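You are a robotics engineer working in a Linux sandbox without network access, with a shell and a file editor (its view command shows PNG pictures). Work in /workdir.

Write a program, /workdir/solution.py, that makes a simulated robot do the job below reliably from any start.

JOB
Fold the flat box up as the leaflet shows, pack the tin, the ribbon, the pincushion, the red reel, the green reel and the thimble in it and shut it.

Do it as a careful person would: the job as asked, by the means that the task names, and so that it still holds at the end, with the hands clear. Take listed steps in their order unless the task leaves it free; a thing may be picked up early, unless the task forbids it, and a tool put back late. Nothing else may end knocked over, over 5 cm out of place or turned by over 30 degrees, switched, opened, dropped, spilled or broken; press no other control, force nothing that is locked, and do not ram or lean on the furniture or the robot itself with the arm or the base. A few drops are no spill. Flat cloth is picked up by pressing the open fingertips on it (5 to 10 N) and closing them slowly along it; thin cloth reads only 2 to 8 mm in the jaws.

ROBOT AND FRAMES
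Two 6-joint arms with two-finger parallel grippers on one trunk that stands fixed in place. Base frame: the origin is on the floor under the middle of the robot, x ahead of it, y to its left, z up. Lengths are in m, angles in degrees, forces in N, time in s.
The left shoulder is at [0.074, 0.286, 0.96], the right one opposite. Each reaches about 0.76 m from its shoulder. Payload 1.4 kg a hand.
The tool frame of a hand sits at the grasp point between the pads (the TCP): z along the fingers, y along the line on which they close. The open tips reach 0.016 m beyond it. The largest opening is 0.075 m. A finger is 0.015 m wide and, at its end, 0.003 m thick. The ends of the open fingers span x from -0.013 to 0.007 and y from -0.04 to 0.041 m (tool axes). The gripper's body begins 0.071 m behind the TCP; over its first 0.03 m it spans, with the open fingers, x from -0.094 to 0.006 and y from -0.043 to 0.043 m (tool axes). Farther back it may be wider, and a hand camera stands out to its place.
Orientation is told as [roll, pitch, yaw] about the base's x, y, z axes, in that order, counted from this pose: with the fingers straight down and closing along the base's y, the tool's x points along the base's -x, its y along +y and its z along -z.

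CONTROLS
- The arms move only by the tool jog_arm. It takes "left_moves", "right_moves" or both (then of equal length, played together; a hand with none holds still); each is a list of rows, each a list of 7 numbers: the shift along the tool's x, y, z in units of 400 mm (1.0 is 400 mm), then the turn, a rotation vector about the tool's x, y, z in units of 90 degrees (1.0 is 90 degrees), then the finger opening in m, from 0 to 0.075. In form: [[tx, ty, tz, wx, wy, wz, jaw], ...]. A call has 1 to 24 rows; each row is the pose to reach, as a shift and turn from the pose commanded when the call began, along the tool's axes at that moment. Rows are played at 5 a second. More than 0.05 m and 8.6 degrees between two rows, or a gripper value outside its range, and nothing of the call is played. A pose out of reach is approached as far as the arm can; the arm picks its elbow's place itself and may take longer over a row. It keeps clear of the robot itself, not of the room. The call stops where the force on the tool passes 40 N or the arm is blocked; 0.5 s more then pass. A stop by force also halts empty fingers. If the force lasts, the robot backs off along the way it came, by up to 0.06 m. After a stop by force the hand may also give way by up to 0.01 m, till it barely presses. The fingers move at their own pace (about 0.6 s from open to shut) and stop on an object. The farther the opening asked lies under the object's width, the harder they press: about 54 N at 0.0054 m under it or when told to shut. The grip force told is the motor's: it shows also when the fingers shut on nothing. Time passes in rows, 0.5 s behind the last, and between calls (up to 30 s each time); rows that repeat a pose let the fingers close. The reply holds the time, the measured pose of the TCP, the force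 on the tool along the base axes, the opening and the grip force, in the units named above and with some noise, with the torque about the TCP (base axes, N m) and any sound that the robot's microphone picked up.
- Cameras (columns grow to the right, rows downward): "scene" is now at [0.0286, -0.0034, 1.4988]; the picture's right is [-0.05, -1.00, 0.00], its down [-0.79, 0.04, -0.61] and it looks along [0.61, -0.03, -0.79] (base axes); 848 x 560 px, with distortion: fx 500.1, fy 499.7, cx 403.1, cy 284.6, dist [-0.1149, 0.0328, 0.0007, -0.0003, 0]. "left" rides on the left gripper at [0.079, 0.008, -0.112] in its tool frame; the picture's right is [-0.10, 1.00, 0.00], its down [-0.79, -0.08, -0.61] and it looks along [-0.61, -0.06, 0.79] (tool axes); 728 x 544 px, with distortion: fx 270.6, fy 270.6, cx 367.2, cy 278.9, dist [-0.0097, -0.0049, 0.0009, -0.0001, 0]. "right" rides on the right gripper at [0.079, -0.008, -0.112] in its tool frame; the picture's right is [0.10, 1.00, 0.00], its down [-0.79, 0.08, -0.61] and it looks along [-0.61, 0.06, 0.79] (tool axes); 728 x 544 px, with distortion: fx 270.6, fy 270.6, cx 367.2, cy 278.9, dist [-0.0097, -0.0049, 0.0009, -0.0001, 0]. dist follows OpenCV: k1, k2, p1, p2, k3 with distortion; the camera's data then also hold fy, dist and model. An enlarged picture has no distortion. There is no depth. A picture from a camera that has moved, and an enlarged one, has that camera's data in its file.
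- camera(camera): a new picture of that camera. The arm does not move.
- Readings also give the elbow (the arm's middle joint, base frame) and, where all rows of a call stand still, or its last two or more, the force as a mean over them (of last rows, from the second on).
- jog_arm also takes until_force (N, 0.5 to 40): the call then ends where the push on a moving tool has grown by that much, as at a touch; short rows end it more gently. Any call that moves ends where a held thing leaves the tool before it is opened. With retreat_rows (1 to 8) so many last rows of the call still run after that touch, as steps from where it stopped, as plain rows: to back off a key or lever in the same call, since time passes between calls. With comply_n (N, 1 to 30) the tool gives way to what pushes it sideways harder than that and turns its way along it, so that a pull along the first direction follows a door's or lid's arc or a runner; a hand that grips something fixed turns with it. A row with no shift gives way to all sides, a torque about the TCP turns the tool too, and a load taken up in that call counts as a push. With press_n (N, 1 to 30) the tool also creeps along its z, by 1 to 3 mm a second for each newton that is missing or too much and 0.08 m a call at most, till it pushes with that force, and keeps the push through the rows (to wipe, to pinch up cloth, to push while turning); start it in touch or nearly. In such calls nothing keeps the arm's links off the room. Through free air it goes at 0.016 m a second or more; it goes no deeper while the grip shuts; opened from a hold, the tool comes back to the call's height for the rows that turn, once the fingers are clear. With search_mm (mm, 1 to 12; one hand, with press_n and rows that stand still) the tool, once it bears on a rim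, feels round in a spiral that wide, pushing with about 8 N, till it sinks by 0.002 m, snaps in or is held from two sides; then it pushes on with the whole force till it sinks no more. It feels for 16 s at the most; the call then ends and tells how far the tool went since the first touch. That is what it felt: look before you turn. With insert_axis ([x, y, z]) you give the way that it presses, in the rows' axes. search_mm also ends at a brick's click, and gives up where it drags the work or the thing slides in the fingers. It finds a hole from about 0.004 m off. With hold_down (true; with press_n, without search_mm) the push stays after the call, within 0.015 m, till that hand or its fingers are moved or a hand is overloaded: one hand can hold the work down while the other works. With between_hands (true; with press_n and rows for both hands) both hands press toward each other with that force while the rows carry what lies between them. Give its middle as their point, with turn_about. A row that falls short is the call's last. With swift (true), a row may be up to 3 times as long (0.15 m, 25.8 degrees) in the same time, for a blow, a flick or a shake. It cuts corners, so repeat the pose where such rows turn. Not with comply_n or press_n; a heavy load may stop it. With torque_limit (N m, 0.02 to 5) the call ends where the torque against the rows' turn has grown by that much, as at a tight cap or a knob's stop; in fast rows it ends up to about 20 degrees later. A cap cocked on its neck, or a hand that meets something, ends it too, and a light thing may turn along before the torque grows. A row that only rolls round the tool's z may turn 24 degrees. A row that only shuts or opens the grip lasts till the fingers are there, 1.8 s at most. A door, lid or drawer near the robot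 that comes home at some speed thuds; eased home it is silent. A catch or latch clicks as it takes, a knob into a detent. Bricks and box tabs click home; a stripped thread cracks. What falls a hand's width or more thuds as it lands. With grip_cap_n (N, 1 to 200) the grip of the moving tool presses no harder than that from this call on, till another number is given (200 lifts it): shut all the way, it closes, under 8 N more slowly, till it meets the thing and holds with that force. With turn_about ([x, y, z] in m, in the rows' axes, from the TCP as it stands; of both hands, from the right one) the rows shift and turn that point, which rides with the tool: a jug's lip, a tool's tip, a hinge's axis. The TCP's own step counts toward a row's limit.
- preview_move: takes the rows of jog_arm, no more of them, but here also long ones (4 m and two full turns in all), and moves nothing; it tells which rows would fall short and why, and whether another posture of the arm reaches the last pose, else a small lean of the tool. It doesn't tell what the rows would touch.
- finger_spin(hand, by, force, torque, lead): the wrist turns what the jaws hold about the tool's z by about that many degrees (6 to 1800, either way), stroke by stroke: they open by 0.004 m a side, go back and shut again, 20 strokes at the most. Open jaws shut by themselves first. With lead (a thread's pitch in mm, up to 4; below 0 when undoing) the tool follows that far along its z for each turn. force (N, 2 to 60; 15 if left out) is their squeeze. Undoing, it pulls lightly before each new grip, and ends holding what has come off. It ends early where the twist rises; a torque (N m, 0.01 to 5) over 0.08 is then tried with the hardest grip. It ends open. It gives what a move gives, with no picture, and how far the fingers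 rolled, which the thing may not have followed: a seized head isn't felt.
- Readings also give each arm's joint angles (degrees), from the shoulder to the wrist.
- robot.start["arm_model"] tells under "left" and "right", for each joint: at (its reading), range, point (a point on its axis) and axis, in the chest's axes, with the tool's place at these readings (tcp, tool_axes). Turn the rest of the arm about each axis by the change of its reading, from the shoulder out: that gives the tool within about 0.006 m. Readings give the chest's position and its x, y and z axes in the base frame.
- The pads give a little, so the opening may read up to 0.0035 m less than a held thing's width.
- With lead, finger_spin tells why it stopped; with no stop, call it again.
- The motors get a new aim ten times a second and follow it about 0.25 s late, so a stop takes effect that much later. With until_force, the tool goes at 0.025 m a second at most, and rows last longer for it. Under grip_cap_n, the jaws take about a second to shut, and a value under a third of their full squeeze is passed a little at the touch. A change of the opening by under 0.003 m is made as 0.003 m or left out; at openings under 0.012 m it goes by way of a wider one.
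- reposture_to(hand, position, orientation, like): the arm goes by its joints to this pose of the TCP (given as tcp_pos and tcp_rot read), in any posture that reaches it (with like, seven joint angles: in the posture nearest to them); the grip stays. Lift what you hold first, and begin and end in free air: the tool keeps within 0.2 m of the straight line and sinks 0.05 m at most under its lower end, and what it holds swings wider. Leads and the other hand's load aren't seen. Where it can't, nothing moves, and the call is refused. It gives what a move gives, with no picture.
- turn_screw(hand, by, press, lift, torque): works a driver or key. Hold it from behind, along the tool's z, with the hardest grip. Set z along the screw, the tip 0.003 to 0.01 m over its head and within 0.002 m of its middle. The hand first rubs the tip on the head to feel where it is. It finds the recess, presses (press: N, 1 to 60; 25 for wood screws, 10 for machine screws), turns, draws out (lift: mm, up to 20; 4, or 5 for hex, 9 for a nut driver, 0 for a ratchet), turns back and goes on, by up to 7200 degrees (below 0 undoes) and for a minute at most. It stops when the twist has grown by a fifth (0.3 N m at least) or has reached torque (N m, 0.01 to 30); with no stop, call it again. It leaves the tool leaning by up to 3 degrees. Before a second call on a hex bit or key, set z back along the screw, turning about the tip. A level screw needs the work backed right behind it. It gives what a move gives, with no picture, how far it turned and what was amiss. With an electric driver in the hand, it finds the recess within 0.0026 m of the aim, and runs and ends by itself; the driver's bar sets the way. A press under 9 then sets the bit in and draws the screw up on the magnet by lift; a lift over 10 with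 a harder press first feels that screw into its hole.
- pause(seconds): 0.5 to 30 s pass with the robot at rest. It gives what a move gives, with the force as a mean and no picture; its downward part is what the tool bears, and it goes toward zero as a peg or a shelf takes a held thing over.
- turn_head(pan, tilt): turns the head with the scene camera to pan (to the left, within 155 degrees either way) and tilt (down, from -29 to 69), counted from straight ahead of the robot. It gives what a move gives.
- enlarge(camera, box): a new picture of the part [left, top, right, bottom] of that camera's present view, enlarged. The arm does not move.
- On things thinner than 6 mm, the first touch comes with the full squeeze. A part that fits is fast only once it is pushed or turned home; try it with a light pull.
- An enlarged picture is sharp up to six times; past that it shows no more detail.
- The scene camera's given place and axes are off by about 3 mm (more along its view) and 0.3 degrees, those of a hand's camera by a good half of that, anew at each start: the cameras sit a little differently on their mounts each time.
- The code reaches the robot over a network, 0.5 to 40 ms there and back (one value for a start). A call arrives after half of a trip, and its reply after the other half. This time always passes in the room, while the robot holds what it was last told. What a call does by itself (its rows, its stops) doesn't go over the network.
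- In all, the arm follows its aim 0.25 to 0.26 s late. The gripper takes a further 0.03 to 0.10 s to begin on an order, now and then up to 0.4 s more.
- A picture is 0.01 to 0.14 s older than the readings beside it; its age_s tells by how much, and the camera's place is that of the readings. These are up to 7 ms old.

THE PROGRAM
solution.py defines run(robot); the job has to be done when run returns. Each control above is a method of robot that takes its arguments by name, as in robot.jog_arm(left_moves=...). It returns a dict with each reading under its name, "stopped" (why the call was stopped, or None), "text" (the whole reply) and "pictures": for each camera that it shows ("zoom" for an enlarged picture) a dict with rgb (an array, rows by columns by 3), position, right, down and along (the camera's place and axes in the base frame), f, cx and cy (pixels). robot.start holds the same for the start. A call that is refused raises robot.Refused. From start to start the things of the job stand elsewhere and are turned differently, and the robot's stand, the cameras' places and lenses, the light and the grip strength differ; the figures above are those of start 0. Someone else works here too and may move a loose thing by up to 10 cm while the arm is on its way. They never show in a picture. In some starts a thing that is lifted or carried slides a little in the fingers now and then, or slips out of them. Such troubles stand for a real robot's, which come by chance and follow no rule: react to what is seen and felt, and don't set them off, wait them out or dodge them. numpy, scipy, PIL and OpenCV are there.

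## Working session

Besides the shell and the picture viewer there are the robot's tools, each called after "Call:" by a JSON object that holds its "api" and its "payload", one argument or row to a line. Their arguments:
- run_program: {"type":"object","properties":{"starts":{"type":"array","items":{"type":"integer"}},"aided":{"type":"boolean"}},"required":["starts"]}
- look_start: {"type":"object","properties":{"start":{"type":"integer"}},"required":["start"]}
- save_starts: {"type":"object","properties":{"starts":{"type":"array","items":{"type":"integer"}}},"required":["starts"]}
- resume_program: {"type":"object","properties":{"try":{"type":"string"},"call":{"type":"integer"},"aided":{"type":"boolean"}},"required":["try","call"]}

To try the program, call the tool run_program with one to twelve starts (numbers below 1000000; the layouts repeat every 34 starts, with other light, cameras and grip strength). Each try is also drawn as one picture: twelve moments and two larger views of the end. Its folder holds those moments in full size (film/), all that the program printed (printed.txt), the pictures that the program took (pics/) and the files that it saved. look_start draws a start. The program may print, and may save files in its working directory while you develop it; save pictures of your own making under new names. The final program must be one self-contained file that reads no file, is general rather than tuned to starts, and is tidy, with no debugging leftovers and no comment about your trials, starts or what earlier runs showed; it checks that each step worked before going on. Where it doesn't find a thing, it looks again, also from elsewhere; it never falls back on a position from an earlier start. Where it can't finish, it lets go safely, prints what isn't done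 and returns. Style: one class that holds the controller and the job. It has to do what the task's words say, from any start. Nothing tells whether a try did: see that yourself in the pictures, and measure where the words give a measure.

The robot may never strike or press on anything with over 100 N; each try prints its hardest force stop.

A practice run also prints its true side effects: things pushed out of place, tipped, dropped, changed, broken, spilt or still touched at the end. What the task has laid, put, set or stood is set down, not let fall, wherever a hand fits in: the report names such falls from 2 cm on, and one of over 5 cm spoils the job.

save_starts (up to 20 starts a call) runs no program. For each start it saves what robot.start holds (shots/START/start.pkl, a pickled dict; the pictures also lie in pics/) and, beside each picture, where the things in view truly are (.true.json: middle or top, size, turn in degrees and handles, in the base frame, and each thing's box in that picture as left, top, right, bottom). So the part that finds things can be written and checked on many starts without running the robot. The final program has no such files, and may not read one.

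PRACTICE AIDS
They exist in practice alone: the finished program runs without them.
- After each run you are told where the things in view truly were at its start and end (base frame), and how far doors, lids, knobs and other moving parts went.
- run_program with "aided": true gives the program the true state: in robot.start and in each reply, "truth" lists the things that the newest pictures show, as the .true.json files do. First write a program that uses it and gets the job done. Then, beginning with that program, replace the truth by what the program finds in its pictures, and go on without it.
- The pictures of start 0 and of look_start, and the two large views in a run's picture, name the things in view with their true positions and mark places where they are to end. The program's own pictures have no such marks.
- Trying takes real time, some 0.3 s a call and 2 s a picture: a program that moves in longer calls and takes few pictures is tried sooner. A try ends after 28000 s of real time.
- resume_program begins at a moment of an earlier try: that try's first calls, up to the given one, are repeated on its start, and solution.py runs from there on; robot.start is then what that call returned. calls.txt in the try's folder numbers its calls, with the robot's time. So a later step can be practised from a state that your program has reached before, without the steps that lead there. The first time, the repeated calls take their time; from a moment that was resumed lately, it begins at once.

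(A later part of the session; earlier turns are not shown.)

```bash
cd /workdir && cat p1_head.py p1b_pic.py
```

```text
"""Folds a flat mailer box, packs six sewing things in it and shuts it. Lengths are in mm."""
from contextlib import suppress
from types import SimpleNamespace

import cv2
import numpy as np
from scipy.linalg import block_diag
from scipy.spatial import ConvexHull
from scipy.spatial.transform import Rotation

LEFT, RIGHT, SCENE = 'left', 'right', 'scene'
HANDS = (LEFT, RIGHT)
X, Y, Z = np.eye(3)
ZERO = np.zeros(3)


class Failed(Exception):
    """A step did not have the effect that it should have."""


class Slipped(Failed):
    """What the fingers held has left them."""


def unit(v):
    return np.asarray(v, float) / np.linalg.norm(v)


def sin(degrees):
    return np.sin(np.radians(degrees))


def cos(degrees):
    return np.cos(np.radians(degrees))


def rotation(vector):
    return cv2.Rodrigues(np.asarray(vector, float))[0]


def rotation_vector(matrix):
    return Rotation.from_matrix(matrix).as_rotvec()


def pose(position=ZERO, axes=np.eye(3)):
    result = np.eye(4)
    result[:3, :3], result[:3, 3] = axes, position
    return result


def shift(x=0, y=0, z=0):
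    return pose((x, y, z))


def turn(axis, degrees, point=ZERO):
    """The turn about the line through point."""
    axes = rotation(unit(axis) * np.radians(degrees))
    return pose(point - axes @ point, axes)


def apply(frame, points):
    return np.asarray(points, float) @ frame[:3, :3].T + frame[:3, 3]


def inverse(frame):
    return pose(-frame[:3, 3] @ frame[:3, :3], frame[:3, :3].T)


def blend(a, b, share):
    return pose(a[:3, 3] + share * (b[:3, 3] - a[:3, 3]),
                a[:3, :3] @ rotation(share * rotation_vector(a[:3, :3].T @ b[:3, :3])))


def stages(a, b, length, degrees):
    """How many steps of that length and turn lead from one pose to the other."""
    angle = np.degrees(np.linalg.norm(rotation_vector(a[:3, :3].T @ b[:3, :3])))
    return max(1, int(np.ceil(max(np.linalg.norm(b[:3, 3] - a[:3, 3]) / length, angle / degrees))))


def tool(tip, along, camera):
    """The pose with the fingertips at tip, the fingers pointing along and the camera on the given side."""
    z = unit(along)
    x = unit(camera - z * (z @ camera))
    return pose(tip, np.c_[x, np.cross(z, x), z])


def leaning(toward, degrees):
    """Straight down, tipped so that the fingers point that many degrees toward a level direction."""
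    return unit(toward) * sin(degrees) - Z * cos(degrees)


def level(heading):
    return X * cos(heading) + Y * sin(heading)


def slanted(tip, heading, lean, roll=0):
    """The pose whose fingers point toward a heading by lean, with the camera behind them and then rolled."""
    return tool(tip, leaning(level(heading), lean), -level(heading)) @ turn(Z, roll)


def key(target, jaw=None, force=ZERO, moment=ZERO, rows=1):
    """A point of a path: fingertip pose, opening, and the force and moment that the hand exerts there."""
    return target, jaw, np.r_[force, moment].astype(float), rows


def bulge(axes, direction, height=0):
    """How far the shut fingers stand out from the middle of their tips in a direction, up to a height above it."""
    corners = np.array([(x, y, 0) for x in (7.5, -7.5) for y in (2.5, -2.5)]) @ axes.T
    edges = np.array([(x, y, -1) for x in (0, -0.95) for y in (0.29, -0.29)]) @ axes.T
    lengths = np.clip((height - corners[:, 2]) / np.maximum(edges[:, 2], 0.1), 0, 70) if height else np.zeros(4)
    return max((corners @ direction).max(), ((corners + edges * lengths[:, None]) @ direction).max())


def ramp(x, *pairs):
    """The value at x of the broken line through x0, y0, x1, y1 and so on."""
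    return np.interp(x, pairs[::2], pairs[1::2])


def swung(out, angle):
    """The direction along a panel that stands at the angle, and the direction in which it folds on."""
    return out * cos(angle) + Z * sin(angle), Z * cos(angle) - out * sin(angle)


# The arms.
MOVING = [0, 1, 3, 4, 5, 6]                                # the joints of a reading that exist
STIFFNESS = np.array([80e3, 80e3, 80e3, 10e3, 10e3, 10e3])   # N mm per radian
FRICTION = np.radians([0.22, 1.35, 1.0, 0.8, 0.75, 0.85])    # how far a joint trails its command
MOST_STRAIN = np.radians(16.5)                             # a joint that trails more counts as blocked
TIP = shift(-3, 0, 12.5)                                   # between the fingertips, in the tool frame
DOWN = np.diag([-1.0, 1, -1])                              # the tool's axes at roll, pitch and yaw 0
OPEN = 75
TRUNK = 160, 790, 850                                      # front, bottom and top of the block under the arms
PARK = {LEFT: tool((300, 520, 900), leaning((1, 1, 0), 15), -X - Y),
        RIGHT: tool((300, -400, 900), leaning((1, 0, 0), 15), -X)}
WATCH = {LEFT: slanted((-35, 255, 190), -75, 27), RIGHT: slanted((0, -200, 170), 90, 27)}   # from the box's middle
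GAUGE = {LEFT: [slanted((400, 430, 900), -90, 10), slanted((400, 170, 920), 0, 0),        # for finding the arms' offsets
                slanted((440, 110, 860), 90, 0), slanted((400, 370, 860), -90, 47, -90)],
         RIGHT: [slanted((400, -50, 920), 90, 15), slanted((370, 40, 900), 0, 15),
                 slanted((420, 120, 860), 92, 45, 50), slanted((370, 120, 860), 88, 40, -70)]}
LOOKOUTS = [slanted((330, -170, 940), 10, 10), slanted((480, -120, 940), 20, 30), slanted((400, 60, 980), 60, 20)]
# Ways to take a thing: the fingers' lean, and how far they stay short of its middle.
SLANTS = [(22, 0), (30, 0), (40, 0), (50, 0), (55, 0), (58, 0), (55, 7), (58, 7), (55, 14), (1, 0)]
LIFTS = [(-8, 4.5), (12, 3), (-22, 6), (22, 4.5), (2, 7.5)]   # places along an edge, and leans, for taking it up

# The blank: where its creases lie, and how wide the panels are.
SIDE, WALL, EAR, CARD = 86.5, 53.5, 63.3, 3
FRONT, BACK, LID, FLAP, WING = -66.5, 66.5, 119.6, 243.1, 82


def mirrored(half):
    return half + [(-x, y) for x, y in half[::-1]]


def blank():
    """Each panel: its parent, a point of its crease, the way outward from that, and its outline when flat."""
    panels = {
        'base': (None, ZERO, X, mirrored([(SIDE, FRONT), (SIDE, BACK)])),
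        'front': ('base', FRONT * Y, -Y, mirrored([(SIDE, FRONT), (88, -71.5), (88, -119.5)])),
        'top': ('front', -119.5 * Y, -Y, mirrored([(84, -119.5), (84, -126.3)])),
        'inner': ('top', -126.3 * Y, -Y, mirrored([(83.5, -126.3), (81.2, -177), (66, -177), (62.8, -180),
                                                   (32.8, -180), (28.5, -177)])),
        'back': ('base', BACK * Y, Y, mirrored([(87, BACK), (87, LID)])),
        'lid': ('back', LID * Y, Y, mirrored([(83, LID), (83, FLAP)])),
        'flap': ('lid', FLAP * Y, Y, mirrored([(77.3, FLAP), (65.5, 287.7)]))}
    for sign, name in ((1, 'far'), (-1, 'near')):
        def outline(points, along=1):
            return [(sign * x, along * y) for x, y in points]
        panels[name + ' side'] = ('base', sign * SIDE * X, sign * X,
                                  outline([(SIDE, -63.5), (140, -63.5), (140, 63.5), (SIDE, 63.5)]))
        panels[name + ' wing'] = ('lid', sign * WING * X, sign * X, outline([
            (WING, 126.3), (92, 128.3), (100, 133.5), (109, 143.5), (118.5, 158), (127.6, 176), (127.6, 218.7), (WING, 237.5)]))
        for along, end in ((1, ' back ear'), (-1, ' front ear')):
            panels[name + end] = (name + ' side', along * EAR * Y, along * Y,
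                                  outline([(90, EAR), (138.2, EAR), (138.2, 103), (128, 123), (90, 123)], along))
    return panels


PANELS = blank()


def folded(angles):
    """How each panel is moved from where it lies flat, with the creases at these angles."""
    frames = {}
    for name, (parent, point, out, _) in PANELS.items():
        fold = turn(np.cross(out, Z), angles.get(name, 0), point + Z * CARD / 2)
        frames[name] = frames[parent] @ fold if parent else fold
    return frames


def one_finger(tip, out, lean, jaw, force, tilt=0, rows=1, camera=Y):
    """The key at which the outer of the open fingers exerts a force with its tip. The fingers point inward
    by lean and away from the camera's side by tilt."""
    hand = turn(np.cross(Z, out), lean) @ turn(np.cross(camera, Z), -tilt) @ tool(ZERO, -Z, camera)
    middle = tip - hand[:3, 1] * np.sign(hand[:3, 1] @ out) * jaw / 2
    return key(shift(*middle) @ hand, jaw, force, np.cross(tip - middle, force), rows)


def nudge(y, z, lean, force=ZERO, rows=1, x=0):
    """The key at which shut fingers that point toward the front by lean push on the card."""
    return key(shift(x, y, z) @ turn(X, -lean) @ tool(ZERO, -Z, -X), 0, force, rows=rows)



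def slab(outline):
    """Points along a panel's edges, the edges' directions, and the planes that bound the panel."""
    corners = np.c_[outline, np.zeros(len(outline))]
    points, directions = [], []
    for a, b in zip(corners, np.roll(corners, 1, 0)):
        count = int(np.linalg.norm(b - a) / 5)
        points += [a + (b - a) * (k + 0.5) / count + Z * z for k in range(count) for z in (0, CARD)]
        directions += [unit(b - a)] * 2 * count
    planes = ConvexHull(np.vstack([corners, corners + Z * CARD])).equations
    return np.array(points), np.array(directions), np.unique(planes.round(5), axis=0)


def carried(name):
    """The panel and all that hang on it."""
    return [name] + [other for child, panel in PANELS.items() if panel[0] == name for other in carried(child)]


SLABS = {name: slab(panel[3]) for name, panel in PANELS.items()}
CREASES = list(PANELS)[1:]
OWNERS = np.concatenate([[name] * len(SLABS[name][0]) for name in PANELS])


def interior(name, margin=9):
    """Points all over a panel that keep a margin from its edges."""
    points = grid(np.array([0, 50, CARD / 2]), 250, 10).reshape(-1, 3)
    upright = SLABS[name][2][SLABS[name][2][:, 2] == 0]
    return points[(points @ upright[:, :3].T + upright[:, 3]).max(1) < -margin]


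def covered(frames, eye, rays):
    """Which of the rays from the eye meet one of these panels."""
    result = np.zeros(len(rays), bool)
    for name, frame in frames.items():
        planes = SLABS[name][2] @ inverse(frame)
        slopes = planes[:, :3] @ rays.T + 1e-12
        lengths = -(planes @ np.r_[eye, 1])[:, None] / slopes
        result |= np.where(slopes < 0, lengths, 0).max(0) < np.where(slopes > 0, lengths, np.inf).min(0)
    return result


# What is estimated from pictures, in mm and degrees: the errors of the cameras' mounts, the joints' offsets,
# the errors of the arms' stands, the box's place and turn, and the creases' angles.
MOUNTS = {LEFT: slice(0, 6), RIGHT: slice(6, 12), SCENE: slice(12, 18)}
OFFSETS = {LEFT: slice(18, 24), RIGHT: slice(24, 30)}
STANDS = {LEFT: slice(30, 36), RIGHT: slice(36, 42)}
PLACE, ANGLES = slice(42, 46), slice(46, 46 + len(CREASES))
TABLE = 740
GUESS = np.r_[[0] * 18, [0, 0.7, 0.7, 0, 0, 0] * 2, [0, 0, 0, 0, -0.9, 0] * 2, 420, 160, TABLE, 0, [0] * len(CREASES)]
DOUBT = np.r_[[0.9, 0.9, 2.5, 0.15, 0.15, 0.15] * 2, 3, 3, 6, 0.3, 0.3, 0.3, [0.5, 0.5, 0.7, 3, 2, 3] * 2,
              [99, 99, 99, 0.25, 0.4, 0.1] * 2, 50, 50, 0.7, 10, [0.3] * len(CREASES)]
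WOBBLE = np.array([1.2, 1.2, 1.2, 0.25, 0.25, 0.25])        # what is off anew in each picture


def small(motion):
    return pose(motion[:3], rotation(np.radians(motion[3:])))


def pixels(view, points):
    """Where points of the camera's frame lie in the picture."""
    depth = np.maximum(points[..., 2], 1)
    x, y = points[..., 0] / depth, points[..., 1] / depth
    k1, k2, p1, p2, k3 = view.lens
    r = np.minimum(x * x + y * y, 3)
    scale = 1 + r * (k1 + r * (k2 + r * k3)) + 2 * (p1 * y + p2 * x)
    return np.stack([x * scale + p2 * r, y * scale + p1 * r], -1) * view.focal + view.centre


def sample(image, at):
    return cv2.remap(image, np.clip(at, -9, 9999).astype(np.float32), None, cv2.INTER_LINEAR)


def tints(rgb):
    """The smoothed picture, and each pixel's warmth and greenness."""
    smooth = cv2.GaussianBlur(rgb.astype(np.float32), (0, 0), 1) + 2
    red, green, blue = np.log(smooth).transpose(2, 0, 1)
    return smooth, np.dstack([red - blue, green - (red + blue) / 2])


def table_tint(rgb):
    """The tint of the bluest large area."""
    smooth, tint = tints(rgb)
    tint = tint[smooth.max(2) > 45]
    warmth = np.percentile(tint[:, 0], 5)
    for _ in range(3):
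        warmth, greenness = np.median(tint[np.abs(tint[:, 0] - warmth) < 0.12], axis=0)
    return np.array([warmth, greenness])


def colours(rgb, table):
    """Each pixel's tint relative to the table, what speaks for card (1) or table (-1), and a contrast
    that steps up from table to card."""
    smooth, tint = tints(rgb)
    tint -= table
    plain = (np.abs(tint[..., 1]) < 0.22) & (smooth.max(2) > 22)
    evidence = plain * (1.0 * (np.abs(tint[..., 0] - 0.95) < 0.33) - (np.abs(tint[..., 0]) < 0.2))
    contrast = smooth[..., 0] - np.exp(table[0] + 0.42) * smooth[..., 2]
    return tint, evidence.astype(np.float32), contrast.astype(np.float32)


def grid(centre, reach, step):
    """Points of a level square; x grows with the column and y with the row."""
    x, y = np.meshgrid(*[np.arange(-(reach // step), reach // step + 1) * step] * 2)
    return centre + np.dstack([x, y, 0 * x])


def thing(radius, height, shown, middle, warmth, greenness, grasp, slot, heading=90):
    """A round thing. The part of it whose tint lies in these ranges has the radius shown and its middle that high.
    The fingertips take it at the height grasp, and they set it down at its slot in the box with that heading."""
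    return SimpleNamespace(radius=radius, height=height, shown=shown, middle=middle, grasp=grasp,
                           tints=np.transpose([warmth, greenness]), slot=np.r_[slot, 0], heading=heading)


THINGS = {'tin': thing(24, 20, 24, 10, (-3, -0.3), (-0.5, 0.1), 13, (-42, 28)),
          'ribbon': thing(23, 20, 23, 11, (1.2, 4), (0.22, 2), 13, (0, -18)),
          'pincushion': thing(23, 28, 21, 14, (0.4, 1.15), (-0.8, -0.24), 12, (42, 28)),
          'red reel': thing(16, 30, 16, 16, (1.12, 4), (-2, -0.38), 17, (-50, -22)),
          'green reel': thing(16, 30, 16, 16, (-1, 0.65), (0.33, 2), 17, (50, -22)),
          'thimble': thing(9, 23, 7, 16, (0.22, 0.6), (-0.12, 0.12), 13, (0, 30), 0)}


def hand_balls(jaw):
    """Balls (x, y, z, radius) that cover fingers, gripper and camera, in the fingertips' frame."""
    finger = [(0, 2, -4, 6), (-5, 4, -20, 10), (-5, 7, -42, 13), (-29, 7, -44, 13)]
    finger += [(x, 12, -70, 14) for x in (-5, -27, -49, -71)]
    balls = [(x, side * (jaw / 2 + y), z, radius) for x, y, z, radius in finger for side in (1, -1)]
    balls += [(x, y, -96, 16) for x in (-7, -41, -75) for y in (-29, 0, 29)] + [(-41, 0, z, 31) for z in (-117, -142, -167)]
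    return np.array(balls + [(93, 0, -134, 18), (58, 0, -139, 8), (23, 0, -139, 8)])


def hand_hulls(jaw):
    """The corners of each finger and of the gripper's body, in the fingertips' frame."""
    finger = [(x, y, 4) for x in (-9, 9) for y in (-1, 4)] + [(x, y, -74) for x in (-86, 11) for y in (-1, 28)]
    body = [(x, y, z) for x in (-94, 11) for y in (-50, 50) for z in (-74, -110)]
    return [(finger + jaw / 2 * Y) * (1, side, 1) for side in (1, -1)] + [np.array(body)]


def trunk_gaps(frame, balls):
    """How far the balls are ahead of the trunk and above or below it, and how far the arm's guard keeps them."""
    x, _, z = apply(frame, balls[:, :3]).T
    kept = balls[:, 3] + np.where(balls[:, 2] > -74, 10, 22) * (balls[:, 0] <= 0)
    return x - TRUNK[0], np.abs(z - np.clip(z, *TRUNK[1:])), kept


def off_trunk(frame, gap=14):
    """The fingertip pose (base frame), moved forward as far as the hand needs to pass the robot's trunk."""
    ahead, above, kept = trunk_gaps(frame, hand_balls(OPEN))
    room = (kept + gap) ** 2 - above ** 2
    return shift(x=max(0, np.where(room > 0, np.sqrt(np.abs(room)) - ahead, 0).max())) @ frame
```

```bash
cd /workdir && cat p2_arm.py
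```

```text
class BoxPacker:
    """Controller, vision and job. Paths are given in the frame self.box: its origin is on the table
    under the middle of the box's base, x runs along the front wall and y toward the lid."""

    def __init__(self, robot):
        self.robot = robot
        self.state = dict(robot.start)
        self.spread = np.diag(DOUBT ** 2)
        self.adopt(GUESS.copy())
        self.chain, self.tints, self.sounds = {}, {}, []
        self.places, self.packed, self.crossed, self.held = {}, {}, set(), None
        self.goal, self.sent, self.jaw = {}, {}, {}
        self.load, self.bias, self.lead, self.strain = {}, {}, {}, {}
        chest = pose(np.multiply(self.state['chest position'], 1000), np.transpose(self.state['chest axes']))
        for hand in HANDS:
            model = robot.start['arm_model'][hand]
            axes = np.array(model['axis'])[MOVING] @ chest[:3, :3].T
            end = Rotation.from_matrix(np.transpose(model['tool_axes'])).as_matrix()
            self.chain[hand] = dict(
                zero=np.radians(model['at'])[MOVING], limits=np.radians(model['range'])[MOVING].T,
                points=apply(chest, np.array(model['point'])[MOVING] * 1000),
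                axes=axes / np.linalg.norm(axes, axis=1)[:, None],
                tip=chest @ pose(np.multiply(model['tcp'], 1000), end) @ TIP)
            self.jaw[hand] = self.width(hand)
            self.trust(hand)

    # ---------------------------------------------------------------- readings and kinematics

    def call(self, name, **arguments):
        try:
            reply = getattr(self.robot, name)(**arguments)
        except self.robot.Refused as refusal:
            return {'stopped': f'{name} was refused: {refusal}', 'text': ''}
        self.state.update(reply)
        self.sounds.append(str(reply.get('heard')))
        return reply

    def width(self, hand):
        return self.state[hand + '_grip_width'] * 1000

    def forward(self, hand, joints):
        """The fingertip pose and its Jacobian at these joint angles."""
        chain, frame, points, axes = self.chain[hand], np.eye(4), [], []
        for point, axis, angle in zip(chain['points'], chain['axes'], joints - chain['zero']):
            points.append(apply(frame, point))
            axes.append(frame[:3, :3] @ axis)
            step = rotation(axis * angle)
            frame = frame @ pose(point - step @ point, step)
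        frame = frame @ chain['tip']
        return frame, np.vstack([np.cross(axes, frame[:3, 3] - points).T, np.transpose(axes)])

    def actual(self, hand, joints):
        """As forward, for joint readings and with what is known of the arm's errors."""
        frame, jacobian = self.forward(hand, joints + self.offset[hand])
        return self.stand[hand] @ frame, jacobian

    def solve(self, hand, target, joints, firm=200):
        """The readings nearest to joints that put the fingertips at target (base frame), within
        the joints' ranges, and the miss that remains; firm is the mm that a radian counts for."""
        low, high = self.chain[hand]['limits'] + np.radians([[2, 2, 21, 1, 5, 2], [-2, -2, -5, -1, -5, -2]])
        weights = np.array([1, 1, 1, firm, firm, firm])
        joints = np.clip(joints, low, high)
        for _ in range(40):
            frame, jacobian = self.actual(hand, joints)
            miss = weights * np.r_[target[:3, 3] - frame[:3, 3], rotation_vector(target[:3, :3] @ frame[:3, :3].T)]
            jacobian, damping = jacobian * weights[:, None], 10 + 100 * min(20, np.abs(miss).max())
            for _ in range(2):
                step = np.linalg.solve(jacobian.T @ jacobian + damping * np.eye(6), jacobian.T @ miss)
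                jacobian[:, ((joints <= low) & (step < 0)) | ((joints >= high) & (step > 0))] = 0
            if np.abs(step).max() < 2e-5:
                break
            joints = np.clip(joints + step * min(1, 0.4 / np.abs(step).max()), low, high)
        return joints, np.abs(miss).max()

    def posture(self, hand, target, firm=200):
        """As solve, from a plain elbow-up posture whose roll suits the target."""
        chain = self.chain[hand]
        away = target[:3, 3] - 200 * target[:3, 2] - chain['points'][0]
        heading = np.arctan2(away[1], away[0])
        joints = np.r_[heading * np.sign(chain['axes'][0][2]), np.radians([35, 85, 50, 90, 0])]
        camera = self.forward(hand, joints)[0][:3, :3].T @ target[:3, 0]
        joints[5] = -np.arctan2(camera[1], camera[0]) * np.sign(-chain['axes'][5] @ chain['tip'][:3, 2])
        return self.solve(hand, target, joints, firm=firm)

    def reaches(self, hand, *targets):
        return all(self.posture(hand, self.box @ target)[1] < 0.5 for target in targets)

    def joints(self, hand):
        """The joint readings, sharpened by the finer reading of the tool's pose."""
        axes = Rotation.from_euler('xyz', self.state[hand + '_tcp_rot'], degrees=True).as_matrix() @ DOWN
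        read = pose(np.multiply(self.state[hand + '_tcp_pos'], 1000), axes) @ TIP
        joints = np.radians(self.state[hand + '_joint angles'])[MOVING]
        frame, jacobian = self.forward(hand, joints)
        miss = np.r_[read[:3, 3] - frame[:3, 3], rotation_vector(axes @ frame[:3, :3].T)]
        weights = np.array([1, 1, 1, 200, 200, 200])
        jacobian = jacobian * weights[:, None]
        return joints + np.linalg.solve(jacobian.T @ jacobian + 1e3 * np.eye(6), jacobian.T @ (miss * weights))

    def where(self, hand):
        """The measured fingertip pose."""
        return inverse(self.box) @ self.actual(hand, self.joints(hand))[0]

    def aim(self, hand):
        """The fingertip pose last asked for."""
        return inverse(self.box) @ self.actual(hand, self.goal[hand])[0]

    def compliance(self, hand, direction):
        """How far the fingertips give for each newton along a direction."""
        levers = self.forward(hand, self.goal[hand])[1][:3].T @ self.box[:3, :3] @ direction
        return levers @ (levers / STIFFNESS)

    # ---------------------------------------------------------------- motion

    def restate(self, hand):
        """States the last command anew as an absolute pose, as rows only count from the one before."""
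        angles = Rotation.from_matrix(self.sent[hand][:3, :3] @ DOWN).as_euler('xyz', degrees=True)
        self.call('reposture_to', hand=hand, position=(self.sent[hand][:3, 3] / 1000).tolist(),
                  orientation=angles.tolist(), like=self.state[hand + '_joint angles'])

    def relax(self, hand):
        """Makes the command equal to where the arm stands."""
        self.goal[hand] = np.radians(self.state[hand + '_joint angles'])[MOVING]
        self.sent[hand] = self.forward(hand, self.goal[hand])[0] @ inverse(TIP)
        for store in (self.load, self.bias, self.lead, self.strain):
            store[hand] = np.zeros(6)
        self.restate(hand)

    def commands(self, hand, joints, load):
        """The tool pose to send so that the soft joints come to rest at joints while exerting load."""
        strain = self.forward(hand, joints)[1].T @ load / STIFFNESS + self.bias[hand]
        strain *= min(1, MOST_STRAIN / max(np.abs(strain).max(), 1e-9))
        change = 10 * (joints - self.goal[hand]) + strain - self.strain[hand]
        self.lead[hand] = np.clip(self.lead[hand] + np.clip(change, -0.025, 0.025), -FRICTION, FRICTION)
        self.goal[hand], self.strain[hand], self.load[hand] = joints, strain, load
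        low, high = self.chain[hand]['limits'] + np.radians([[0.5, 0.5, 14, 0.3, 1, 0.5], [-0.5, -0.5, -1, -0.3, -1, -0.5]])
        return off_trunk(self.forward(hand, np.clip(joints + strain + self.lead[hand], low, high))[0], 3) @ inverse(TIP)

    def play(self, plans, **options):
        """Plays, for one hand or both, rows of (joints, opening, load in the base frame)."""
        rows = {hand: [] for hand in plans}
        last = {hand: self.sent[hand] for hand in plans}
        for i in range(max(map(len, plans.values()))):
            now = {hand: plan[min(i, len(plan) - 1)] for hand, plan in plans.items()}
            targets = {hand: self.commands(hand, joints, load) for hand, (joints, _, load) in now.items()}
            count = max(stages(last[hand], targets[hand], 48, 8.3) for hand in plans)
            for hand in plans:
                self.jaw[hand] = float(np.clip(now[hand][1], 0, OPEN))
                rows[hand] += [(blend(last[hand], targets[hand], (k + 1) / count), self.jaw[hand]) for k in range(count)]
            last = targets
        for first in range(0, len(rows[hand]), 24):
            moves = {}
            for hand in plans:
                part = rows[hand][first:first + 24]
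                steps = [inverse(self.sent[hand]) @ target for target, _ in part]
                moves[hand + '_moves'] = [
                    np.r_[step[:3, 3] / 400, rotation_vector(step[:3, :3]) / (np.pi / 2), jaw / 1000].tolist()
                    for step, (_, jaw) in zip(steps, part)]
                self.sent[hand] = part[-1][0]
            preview, due = self.call('preview_move', **moves)['text'], self.state['clock'] + 0.2 * len(part)
            stopped = preview if 'fall short' in preview else self.call('jog_arm', **moves, **options)['stopped']
            if not stopped and self.state['clock'] < due:
                stopped = 'the move ended early'
            if stopped:
                for hand in plans:
                    self.relax(hand)
                raise (Slipped if 'left the tool' in stopped else Failed)(f'the arm was stopped: {stopped}')

    def plan(self, hand, keys, pace=16, slack=8):
        """Rows along straight lines through the keys, which may be missed by slack."""
        joints, jaw, load = self.goal[hand], self.jaw[hand], self.load[hand]
        start, rows = self.box @ self.aim(hand), []
        for target, next_jaw, next_load, least in keys:
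            target = self.box @ target
            next_jaw = jaw if next_jaw is None else next_jaw
            next_load = (next_load.reshape(2, 3) @ self.box[:3, :3].T).ravel()
            count = max(least, stages(start, target, pace, pace / 4))
            for share in np.linspace(0, 1, count + 1)[1:]:
                joints, miss = self.solve(hand, blend(start, target, share), joints)
                if miss > slack:
                    raise Failed(f'the {hand} hand cannot reach {target[:3, 3].round()}')
                rows.append((joints, jaw + share * (next_jaw - jaw), load + share * (next_load - load)))
            start, jaw, load = target, next_jaw, next_load
        return rows

    def move(self, hand, *keys, pace=16, rest=1, slack=8):
        rows = self.plan(hand, keys, pace, slack)
        self.play({hand: rows + rows[-1:] * rest})

    def together(self, left, right, rest=2):
        """Moves both hands through their keys, which lie so close that each takes the rows it asks for."""
        plans = {hand: self.plan(hand, keys, 48) for hand, keys in zip(HANDS, (left, right))}
        self.play({hand: rows + rows[-1:] * rest for hand, rows in plans.items()})

    def correct(self, hand, gain=0.8):
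        """Adds what the arm lags behind its aim to the commands that follow."""
        most = np.radians([3, 4, 4, 12, 12, 8])
        self.bias[hand] = np.clip(self.bias[hand] + gain * (self.goal[hand] - self.joints(hand)), -most, most)

    def settle(self, hand, tolerance=1.5):
        """Brings the fingertips, in free air, to their aim."""
        for gain in (0.9, 0.6, 0.6):
            if np.linalg.norm((self.where(hand) - self.aim(hand))[:3, 3]) < tolerance:
                return
            self.correct(hand, gain)
            self.play({hand: [(self.goal[hand], self.jaw[hand], self.load[hand])] * 3})

    def track(self, hand, keys, stride):
        """Moves through the keys against a load that is only roughly known."""
        for first in range(0, len(keys), stride):
            self.move(hand, *keys[first:first + stride])
            self.correct(hand)

    def grip(self, hand, jaw, cap=200):
        """Sets the opening with the hand at rest and tells the width that results."""
        for _ in range(3):
            with suppress(Slipped):     # closing fingers may touch something and lose it again
                self.play({hand: [(self.goal[hand], jaw, self.load[hand])] * 3}, grip_cap_n=cap)
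                break
        return self.width(hand)

    def unload(self, hand):
        """Eases off all force."""
        bias, load = self.bias[hand], self.load[hand]
        if bias.any() or load.any():
            jacobian = self.forward(hand, self.goal[hand])[1]
            self.load[hand] = load + np.linalg.lstsq(jacobian.T, bias * STIFFNESS, rcond=1e-5)[0]
            self.bias[hand] = np.zeros(6)
            self.move(hand, key(self.aim(hand), rows=3), rest=0)

    def over(self, target, z):
        """The pose that much higher, and clear of the trunk."""
        return inverse(self.box) @ off_trunk(self.box @ shift(z=z) @ target)

    def rise(self, hand, z):
        self.move(hand, *[key(self.over(self.aim(hand), z * share)) for share in (0.3, 0.65, 1)], slack=25)

    def descend(self, hand, target, jaw, height=110):
        """Travels to above the target, takes a glance at the box and comes down."""
        above = [self.over(target, z) for z in np.linspace(max(0, height - 25 - target[2, 3]), 0, 4)]
        self.travel(hand, above[0], jaw, height, 25)
        self.glance(hand)
        if self.posture(hand, self.box @ target)[1] > 8:
            raise Failed(f'the {hand} hand cannot reach the box')
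        self.move(hand, *map(key, above[1:-1]), key(target), pace=26, rest=2, slack=30)

    def travel(self, hand, target, jaw=None, height=110, slack=8):
        """Goes up to the height, over, and down to the target, which may be missed by slack."""
        self.unload(hand)
        start, target = self.box @ self.aim(hand), self.box @ target
        final, miss = self.posture(hand, target)
        if miss > slack:
            raise Failed(f'the {hand} hand cannot reach {target[:3, 3].round()}')
        ceiling = max(self.box[2, 3] + height, min(start[2, 3], target[2, 3]))
        columns = []
        for frame, joints in ((start, self.goal[hand]), (target, final)):
            rise = max(0, ceiling - frame[2, 3])
            columns.append([joints])
            for z in np.linspace(0, rise, int(np.ceil(rise / 25)) + 1)[1:]:
                columns[-1].append(self.solve(hand, off_trunk(shift(z=z) @ frame), columns[-1][-1], firm=30)[0])
        first, last = columns[0][-1], columns[1][-1]
        ends = [self.actual(hand, joints)[0] for joints in (first, last)]
        count = max(stages(*ends, 36, 360), int(np.degrees(np.abs(last - first).max()) / 6) + 1)
        over = []
        for share in np.linspace(0, 1, count + 1)[1:-1]:
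            joints = first + share * (last - first)
            frame = self.actual(hand, joints)[0]
            frame[2, 3] = ends[0][2, 3] + share * (ends[1][2, 3] - ends[0][2, 3])
            over.append(self.solve(hand, off_trunk(frame), joints, firm=30)[0])
        jaw = self.jaw[hand] if jaw is None else jaw
        rows = [(joints, self.jaw[hand], np.zeros(6)) for joints in columns[0]]
        rows += [(joints, jaw, np.zeros(6)) for joints in over + columns[1][:0:-1]]
        if len(columns[1]) > 1:
            self.play({hand: rows + rows[-1:]})
            self.verify(hand)
            rows = []
        self.play({hand: rows + [(final, jaw, np.zeros(6))] * 3})

    def verify(self, hand):
        """Makes sure that a hand in free air is about where it was sent."""
        for _ in range(2):
            if np.linalg.norm((self.where(hand) - self.aim(hand))[:3, 3]) < 16:
                return
            self.restate(hand)
        raise Failed(f'the {hand} hand fell short')

    def park(self, hand, height=110):
        self.travel(hand, inverse(self.box) @ PARK[hand], None, height, 60)

    def look_from(self, hand, viewpoint):
        """Takes the open hand to about this pose of the base frame."""
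        self.travel(hand, inverse(self.box) @ viewpoint, OPEN, slack=60)
```

```bash
cd /workdir && cat p3_see.py
```

```text
    # ---------------------------------------------------------------- seeing the box

    def adopt(self, belief):
        self.belief = belief
        self.offset = {hand: np.radians(belief[OFFSETS[hand]]) for hand in HANDS}
        self.stand = {hand: small(belief[STANDS[hand]]) for hand in HANDS}
        self.box = shift(*belief[PLACE][:3]) @ turn(Z, belief[PLACE][3])
        self.angles = dict(zip(CREASES, belief[ANGLES]))

    def trust(self, hand):
        """Takes into account that an arm's errors leave its fingertips within some millimetres of their reading
        when they point straight down ahead of the shoulder."""
        frame, jacobian = self.forward(hand, np.radians([0, 35, 85, 50, 90, 0]))
        rows = np.zeros((3, len(self.belief)))
        rows[:, OFFSETS[hand]] = np.radians(jacobian[:3])
        rows[:, STANDS[hand]] = np.c_[np.eye(3), np.radians(np.cross(frame[:3, 3], np.eye(3)))]
        gain = self.spread @ rows.T @ np.linalg.inv(rows @ self.spread @ rows.T + 2.2 ** 2 * np.eye(3))
        self.spread -= gain @ rows @ self.spread
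        self.adopt(self.belief - gain @ rows @ self.belief)

    def expect(self, angles, doubt):
        """Puts new guesses in the place of these creases' estimates."""
        for name, angle in angles.items():
            index = ANGLES.start + CREASES.index(name)
            self.belief[index] = angle
            self.spread[index] = self.spread[:, index] = 0
            self.spread[index, index] = doubt ** 2
        self.adopt(self.belief)

    def view(self, camera, picture):
        read = pose(np.multiply(picture['position'], 1000),
                    Rotation.from_matrix(np.c_[picture['right'], picture['down'], picture['along']]).as_matrix())
        view = SimpleNamespace(camera=camera, wobble=np.zeros(6), rgb=picture['rgb'],
                               lens=np.array(picture.get('dist', np.zeros(5))),
                               focal=np.array([picture['f'], picture.get('fy', picture['f'])]),
                               centre=np.array([picture['cx'], picture['cy']]))
        view.joints = self.joints(camera) if camera in HANDS else None
        view.carrier = self.forward(camera, view.joints)[0] if camera in HANDS else pose(read[:3, 3])
        view.mount = inverse(view.carrier) @ read
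        if camera not in self.tints:
            self.tints[camera] = table_tint(view.rgb)
        view.tint, view.evidence, view.contrast = colours(view.rgb, self.tints[camera])
        if camera in HANDS:
            for corners in hand_hulls(self.width(camera)):
                outline = cv2.convexHull(pixels(view, apply(inverse(view.mount), corners)).astype(np.int32))
                cv2.fillConvexPoly(view.evidence, outline, 0)
        return view

    def look(self, camera):
        return self.view(camera, self.call('camera', camera=camera)['pictures'][camera])

    def close_up(self, corner, opposite):
        """An enlarged picture of the space between two points of the base frame."""
        points = np.array(np.meshgrid(*zip(corner, opposite))).reshape(3, -1).T
        at = self.seen_at(self.overview, points)
        box = np.clip([at.min(0), at.max(0)], 0, self.overview.rgb.shape[1::-1]).ravel()
        return self.view(SCENE, self.call('enlarge', camera=SCENE, box=box.tolist())['pictures']['zoom'])

    def eye(self, view):
        """The camera's true pose in the base frame, the pose of what carries it, and that one's Jacobian."""
        carrier, jacobian = view.carrier, None
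        if view.camera in HANDS:
            carrier, jacobian = self.actual(view.camera, view.joints)
        return carrier @ small(view.wobble) @ view.mount @ small(self.belief[MOUNTS[view.camera]]), carrier, jacobian

    def panels(self, **angles):
        return {name: self.box @ frame for name, frame in folded({**self.angles, **angles}).items()}

    def seen_at(self, view, points):
        """Where points of the base frame lie in the picture."""
        return pixels(view, apply(inverse(self.eye(view)[0]), points))

    def search(self, view, reach, turns):
        """Finds the box within reach and these turns of where it was, by its shape as seen on the table."""
        eye, step, half = self.eye(view)[0][:3, 3], 3, 110
        seen = sample(view.evidence, self.seen_at(view, apply(self.box, grid(ZERO, half * step + reach, step))))
        shape = covered(self.panels(), eye, apply(self.box, grid(ZERO, half * step, step)).reshape(-1, 3) - eye)
        shape = shape.reshape(2 * half + 1, -1).astype(np.float32)
        found = []
        for angle in turns:
            turned = cv2.warpAffine(shape, cv2.getRotationMatrix2D((half, half), -float(angle), 1), shape.shape)
            _, score, _, corner = cv2.minMaxLoc(cv2.matchTemplate(seen, turned, cv2.TM_CCORR))
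            found.append((score / shape.sum(), angle, np.subtract(corner, reach // step) * step))
        score, angle, offset = max(found, key=lambda entry: entry[0])
        if score < 0.2:
            raise Failed('the box is not in the picture')
        yaw = (self.belief[PLACE][3] + angle + 180) % 360 - 180
        self.belief[PLACE] = *apply(self.box, np.r_[offset, 0]), yaw
        self.adopt(self.belief)

    def scan(self, views, name, angles):
        """Tries a crease at these angles and takes the one that explains the pictures best."""
        scores, moving = np.zeros(len(angles)), carried(name)
        trials = [self.panels(**{name: angle}) for angle in angles]
        for view in views:
            eye = self.eye(view)[0]
            rows, columns = 3 * np.array(np.nonzero(view.evidence[::3, ::3]))
            flat = cv2.undistortPoints(((np.c_[columns, rows] - view.centre) / view.focal)[:, None], np.eye(3), view.lens)
            rays = np.c_[flat[:, 0], np.ones(len(rows))] @ eye[:3, :3].T
            swept = pixels(view, np.vstack([apply(inverse(eye) @ frames[other], SLABS[other][0])
                                            for frames in trials for other in moving]))
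            near = np.all((np.c_[columns, rows] > swept.min(0)) & (np.c_[columns, rows] < swept.max(0)), axis=1)
            near[near] = ~covered({other: frame for other, frame in trials[0].items() if other not in moving},
                                  eye[:3, 3], rays[near])
            rays, evidence = rays[near], view.evidence[rows[near], columns[near]]
            scores += [evidence[covered({other: frames[other] for other in moving}, eye[:3, 3], rays)].sum()
                       for frames in trials]
        best = angles[np.argmax(scores - 0.15 * np.abs(angles - self.angles[name]))]
        self.expect({name: best}, 10)

    def edges(self, view, span):
        """How far the box's outline against the table lies from where it is expected, at many points, and
        how that changes with the estimates and with the picture's wobble."""
        eye, carrier, jacobian = self.eye(view)
        frames, origin = self.panels(), eye[:3, 3]
        points = np.vstack([apply(frames[name], SLABS[name][0]) for name in PANELS])
        normals = np.cross(np.vstack([SLABS[name][1] @ frames[name][:3, :3].T for name in PANELS]), points - origin)
        normals /= np.linalg.norm(normals, axis=1)[:, None]
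        ahead, behind = [covered(frames, origin, points + side * normals - origin) for side in (0.3, -0.3)]
        normals[ahead] *= -1
        keep = (ahead != behind) & ~covered(frames, origin, points + 5 * normals - origin)
        points, normals, owners = points[keep], normals[keep], OWNERS[keep]
        steps = np.arange(-span - 3, span + 3.1, 0.5)
        size = np.linalg.norm(points - origin, axis=1) / view.focal[0]
        at = pixels(view, apply(inverse(eye), points[:, None] + (size[:, None] * steps)[..., None] * normals[:, None]))
        contrast, evidence = sample(view.contrast, at), sample(view.evidence, at)
        strength = (contrast[:, 4:-8] - contrast[:, 8:-4]) * np.exp(-0.5 * (steps[6:-6] / span) ** 2 * (span > 5))
        strength *= (np.maximum(evidence[:, :-12], evidence[:, 3:-9]) > 0.5) & (evidence[:, 12:] < -0.5)
        keep = strength.max(1) > 0
        misses = (steps[6:-6][strength.argmax(1)] * size)[keep]
        points, normals, owners = points[keep], normals[keep], owners[keep]

        def levers(frame):
            return np.c_[normals @ frame[:3, :3], np.radians(np.cross(points - frame[:3, 3], normals) @ frame[:3, :3])]
        rows = np.zeros((len(points), len(self.belief)))
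        rows[:, MOUNTS[view.camera]] = -levers(eye)
        if view.camera in HANDS:
            rows[:, OFFSETS[view.camera]] = -levers(pose(carrier[:3, 3])) @ np.vstack([np.radians(jacobian[:3]), jacobian[3:]])
            rows[:, STANDS[view.camera]] = -levers(pose())
        rows[:, PLACE] = levers(pose(self.box[:3, 3]))[:, [0, 1, 2, 5]]
        for index, name in enumerate(CREASES, ANGLES.start):
            _, point, out, _ = PANELS[name]
            lever = levers(frames[name] @ shift(*point + Z * CARD / 2))[:, 3:] @ np.cross(out, Z)
            rows[:, index] = lever * np.isin(owners, carried(name))
        view.debug = at[:, len(steps) // 2], keep, misses  # DEV
        return misses, rows, -levers(carrier)

    def fit(self, views, spans=(24, 14, 8, 4, 4)):
        """Updates all estimates from the pictures. Tells how many points of the outline agree with each."""
        count = len(self.belief)
        known = block_diag(np.linalg.inv(self.spread), np.diag(np.tile(WOBBLE, len(views)) ** -2))
        first, moved = self.belief.copy(), np.zeros(len(known))
        for view in views:
            view.wobble = np.zeros(6)
        for span in spans:
            misses, rows, wobbles = zip(*[self.edges(view, span) for view in views])
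            rows, all_misses = np.c_[np.vstack(rows), block_diag(*wobbles)], np.concatenate(misses)
            step = np.zeros(len(known))
            for width in np.geomspace(span, span / 5, 8):
                weighted = rows.T * (0.7 / (1 + ((all_misses - rows @ step) / width) ** 2) ** 2 * (4 / span) ** 2)
                information = known + weighted @ rows
                step = np.linalg.solve(information, weighted @ all_misses - known @ moved)
            moved += step
            self.adopt(first + moved[:count])
            for view, wobble in zip(views, moved[count:].reshape(-1, 6)):
                view.wobble = wobble
        self.spread = np.linalg.inv(information)[:count, :count]
        return [int((np.abs(miss) < 1.5).sum()) for miss in misses]

    def conflicts(self, view):
        """At how many points the picture shows the table where card should be."""
        eye, points = self.eye(view)[0][:3, 3], []
        for name, frame in self.panels().items():
            inner = apply(frame, interior(name))
            points.append(inner[np.abs((inner - eye) @ frame[:3, 2]) > 0.4 * np.linalg.norm(inner - eye, axis=1)])
        table = cv2.erode((view.evidence < -0.8).astype(np.uint8), np.ones((5, 5)))
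        return int(sample(table, self.seen_at(view, np.vstack(points))[None]).sum())

    def loosen(self, length, degrees):
        """Allows for the box having shifted and its creases having moved."""
        self.spread[PLACE, PLACE] += np.diag([length, length, 0, length / 3]) ** 2
        self.spread[ANGLES, ANGLES] += np.diag([degrees if angle > 5 else degrees / 4 for angle in self.angles.values()]) ** 2

    def survey(self, hands, ranges):
        """Measures where the box is and how its creases stand, from the head and these hands; the named
        creases may lie anywhere in their ranges."""
        middle = apply(self.box, (0, 50, 0))
        views = [self.close_up(middle - (250, 330, 0), middle + (250, 330, 60))] + [self.look(hand) for hand in hands]
        self.search(views[0], 120, np.arange(-33, 34, 3))
        self.loosen(10, 4)
        spread = self.spread.copy()
        for _ in range(2 if ranges else 1):
            self.spread = spread.copy()
            for name, (low, high) in ranges.items():
                self.scan(views, name, np.arange(low, high, 3))
            agreeing = sum(self.fit(views))
        if agreeing < 60:
            raise Failed('the box does not look as it should')
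        return views

    def glance(self, hand):
        """Checks and refines the box's place from a hand that is about to touch it."""
        view = self.look(hand)
        if self.conflicts(view) > 20:
            raise Failed('the box is not where it was')
        self.loosen(2, 1)
        self.fit([view], (8, 4, 4))

    # ---------------------------------------------------------------- seeing the table and the things

    def measure_table(self):
        """Finds the table's free top, its near edge and the foot of the leaflet's stand."""
        self.cells = grid(np.array([500, 100, TABLE]), 450, 5)
        eye = self.eye(self.overview)[0][:3, 3]
        top = sample(self.overview.evidence, self.seen_at(self.overview, self.cells)) < -0.5
        top |= covered(self.panels(), eye, self.cells.reshape(-1, 3) - eye).reshape(top.shape)
        top = cv2.morphologyEx(np.pad(top, 12).astype(np.uint8), cv2.MORPH_CLOSE, np.ones((17, 17)))[12:-12, 12:-12]
        x, y = self.cells[0, :, 0], self.cells[:, 0, 1]
        self.edge = np.percentile(x[top[(y > -80) & (y < 400)].argmax(1)], 80) + 8
        beyond = (top[(y > 60) & (y < 480)] == 0) & (x > self.edge + 200) | (x == x[-1])
        self.leaflet = np.percentile(x[beyond.argmax(1)], 3)
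        self.room = cv2.distanceTransform(top * (x > self.edge).astype(np.uint8), cv2.DIST_L2, 5) * 5
        self.easel = self.cells[(self.room == 0) & (np.abs(x - self.leaflet - 75) < 80) & (y[:, None] > -20)][::3]

    def space(self, points):
        """How far points of the base frame are from the rim of the table's free top."""
        column, row = np.clip(np.rint((points - self.cells[0, 0])[..., :2] / 5), 0, len(self.room) - 1).astype(int).T
        return self.room[row, column]

    def spot(self, view, name, centre, reach):
        """Where the thing stands within reach of centre, or None."""
        item, step = THINGS[name], 1.5
        points = grid(np.r_[centre[:2], self.box[2, 3] + item.middle], reach + 50, step)
        at = self.seen_at(view, points)
        tint, light = sample(view.tint, at), sample(view.rgb, at).max(2)
        ground = sample(view.evidence, at) < -0.5
        own = np.all((tint > item.tints[0]) & (tint < item.tints[1]), axis=2) & (light > 20)
        if name == 'thimble':
            own &= light > 0.45 * np.median(light[ground] if ground.any() else light)
        own = cv2.morphologyEx(own.astype(np.uint8), cv2.MORPH_OPEN, np.ones((3, 3)))
        _, labels, stats, _ = cv2.connectedComponentsWithStats(cv2.morphologyEx(own, cv2.MORPH_CLOSE, np.ones((3, 3))))
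        found = []
        for label in np.flatnonzero(stats[1:, cv2.CC_STAT_AREA] * step ** 2 > item.shown ** 2) + 1:
            hull = cv2.convexHull(cv2.findNonZero((labels == label).astype(np.uint8)))
            moments = cv2.moments(hull)
            place = points[0, 0] + np.array([moments['m10'], moments['m01'], 0]) * step / moments['m00']
            slant = unit(place - self.eye(view)[0][:3, 3])
            expected = item.shown * (np.pi * item.shown - 4 * (item.height - item.middle) * np.hypot(*slant[:2]) / slant[2])
            filled = cv2.fillConvexPoly(np.zeros_like(own), hull, 1)
            around = cv2.dilate(filled, np.ones((15, 15))) > cv2.dilate(filled, np.ones((7, 7)))
            size = filled.sum() * step ** 2 / expected
            score = min(size, 1 / size) * min(1, 1.3 * own[filled > 0].mean())
            if name == 'thimble':
                score *= ground[around].mean() * min(1, 0.5 * filled.sum() / cv2.minEnclosingCircle(hull)[1] ** 2)
            if score > 0.25 and np.abs(place - centre)[:2].max() < reach and self.space(place) > 0:
                found.append((score, place - Z * item.middle))
        return max(found, key=lambda entry: entry[0])[1] if found else None
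```

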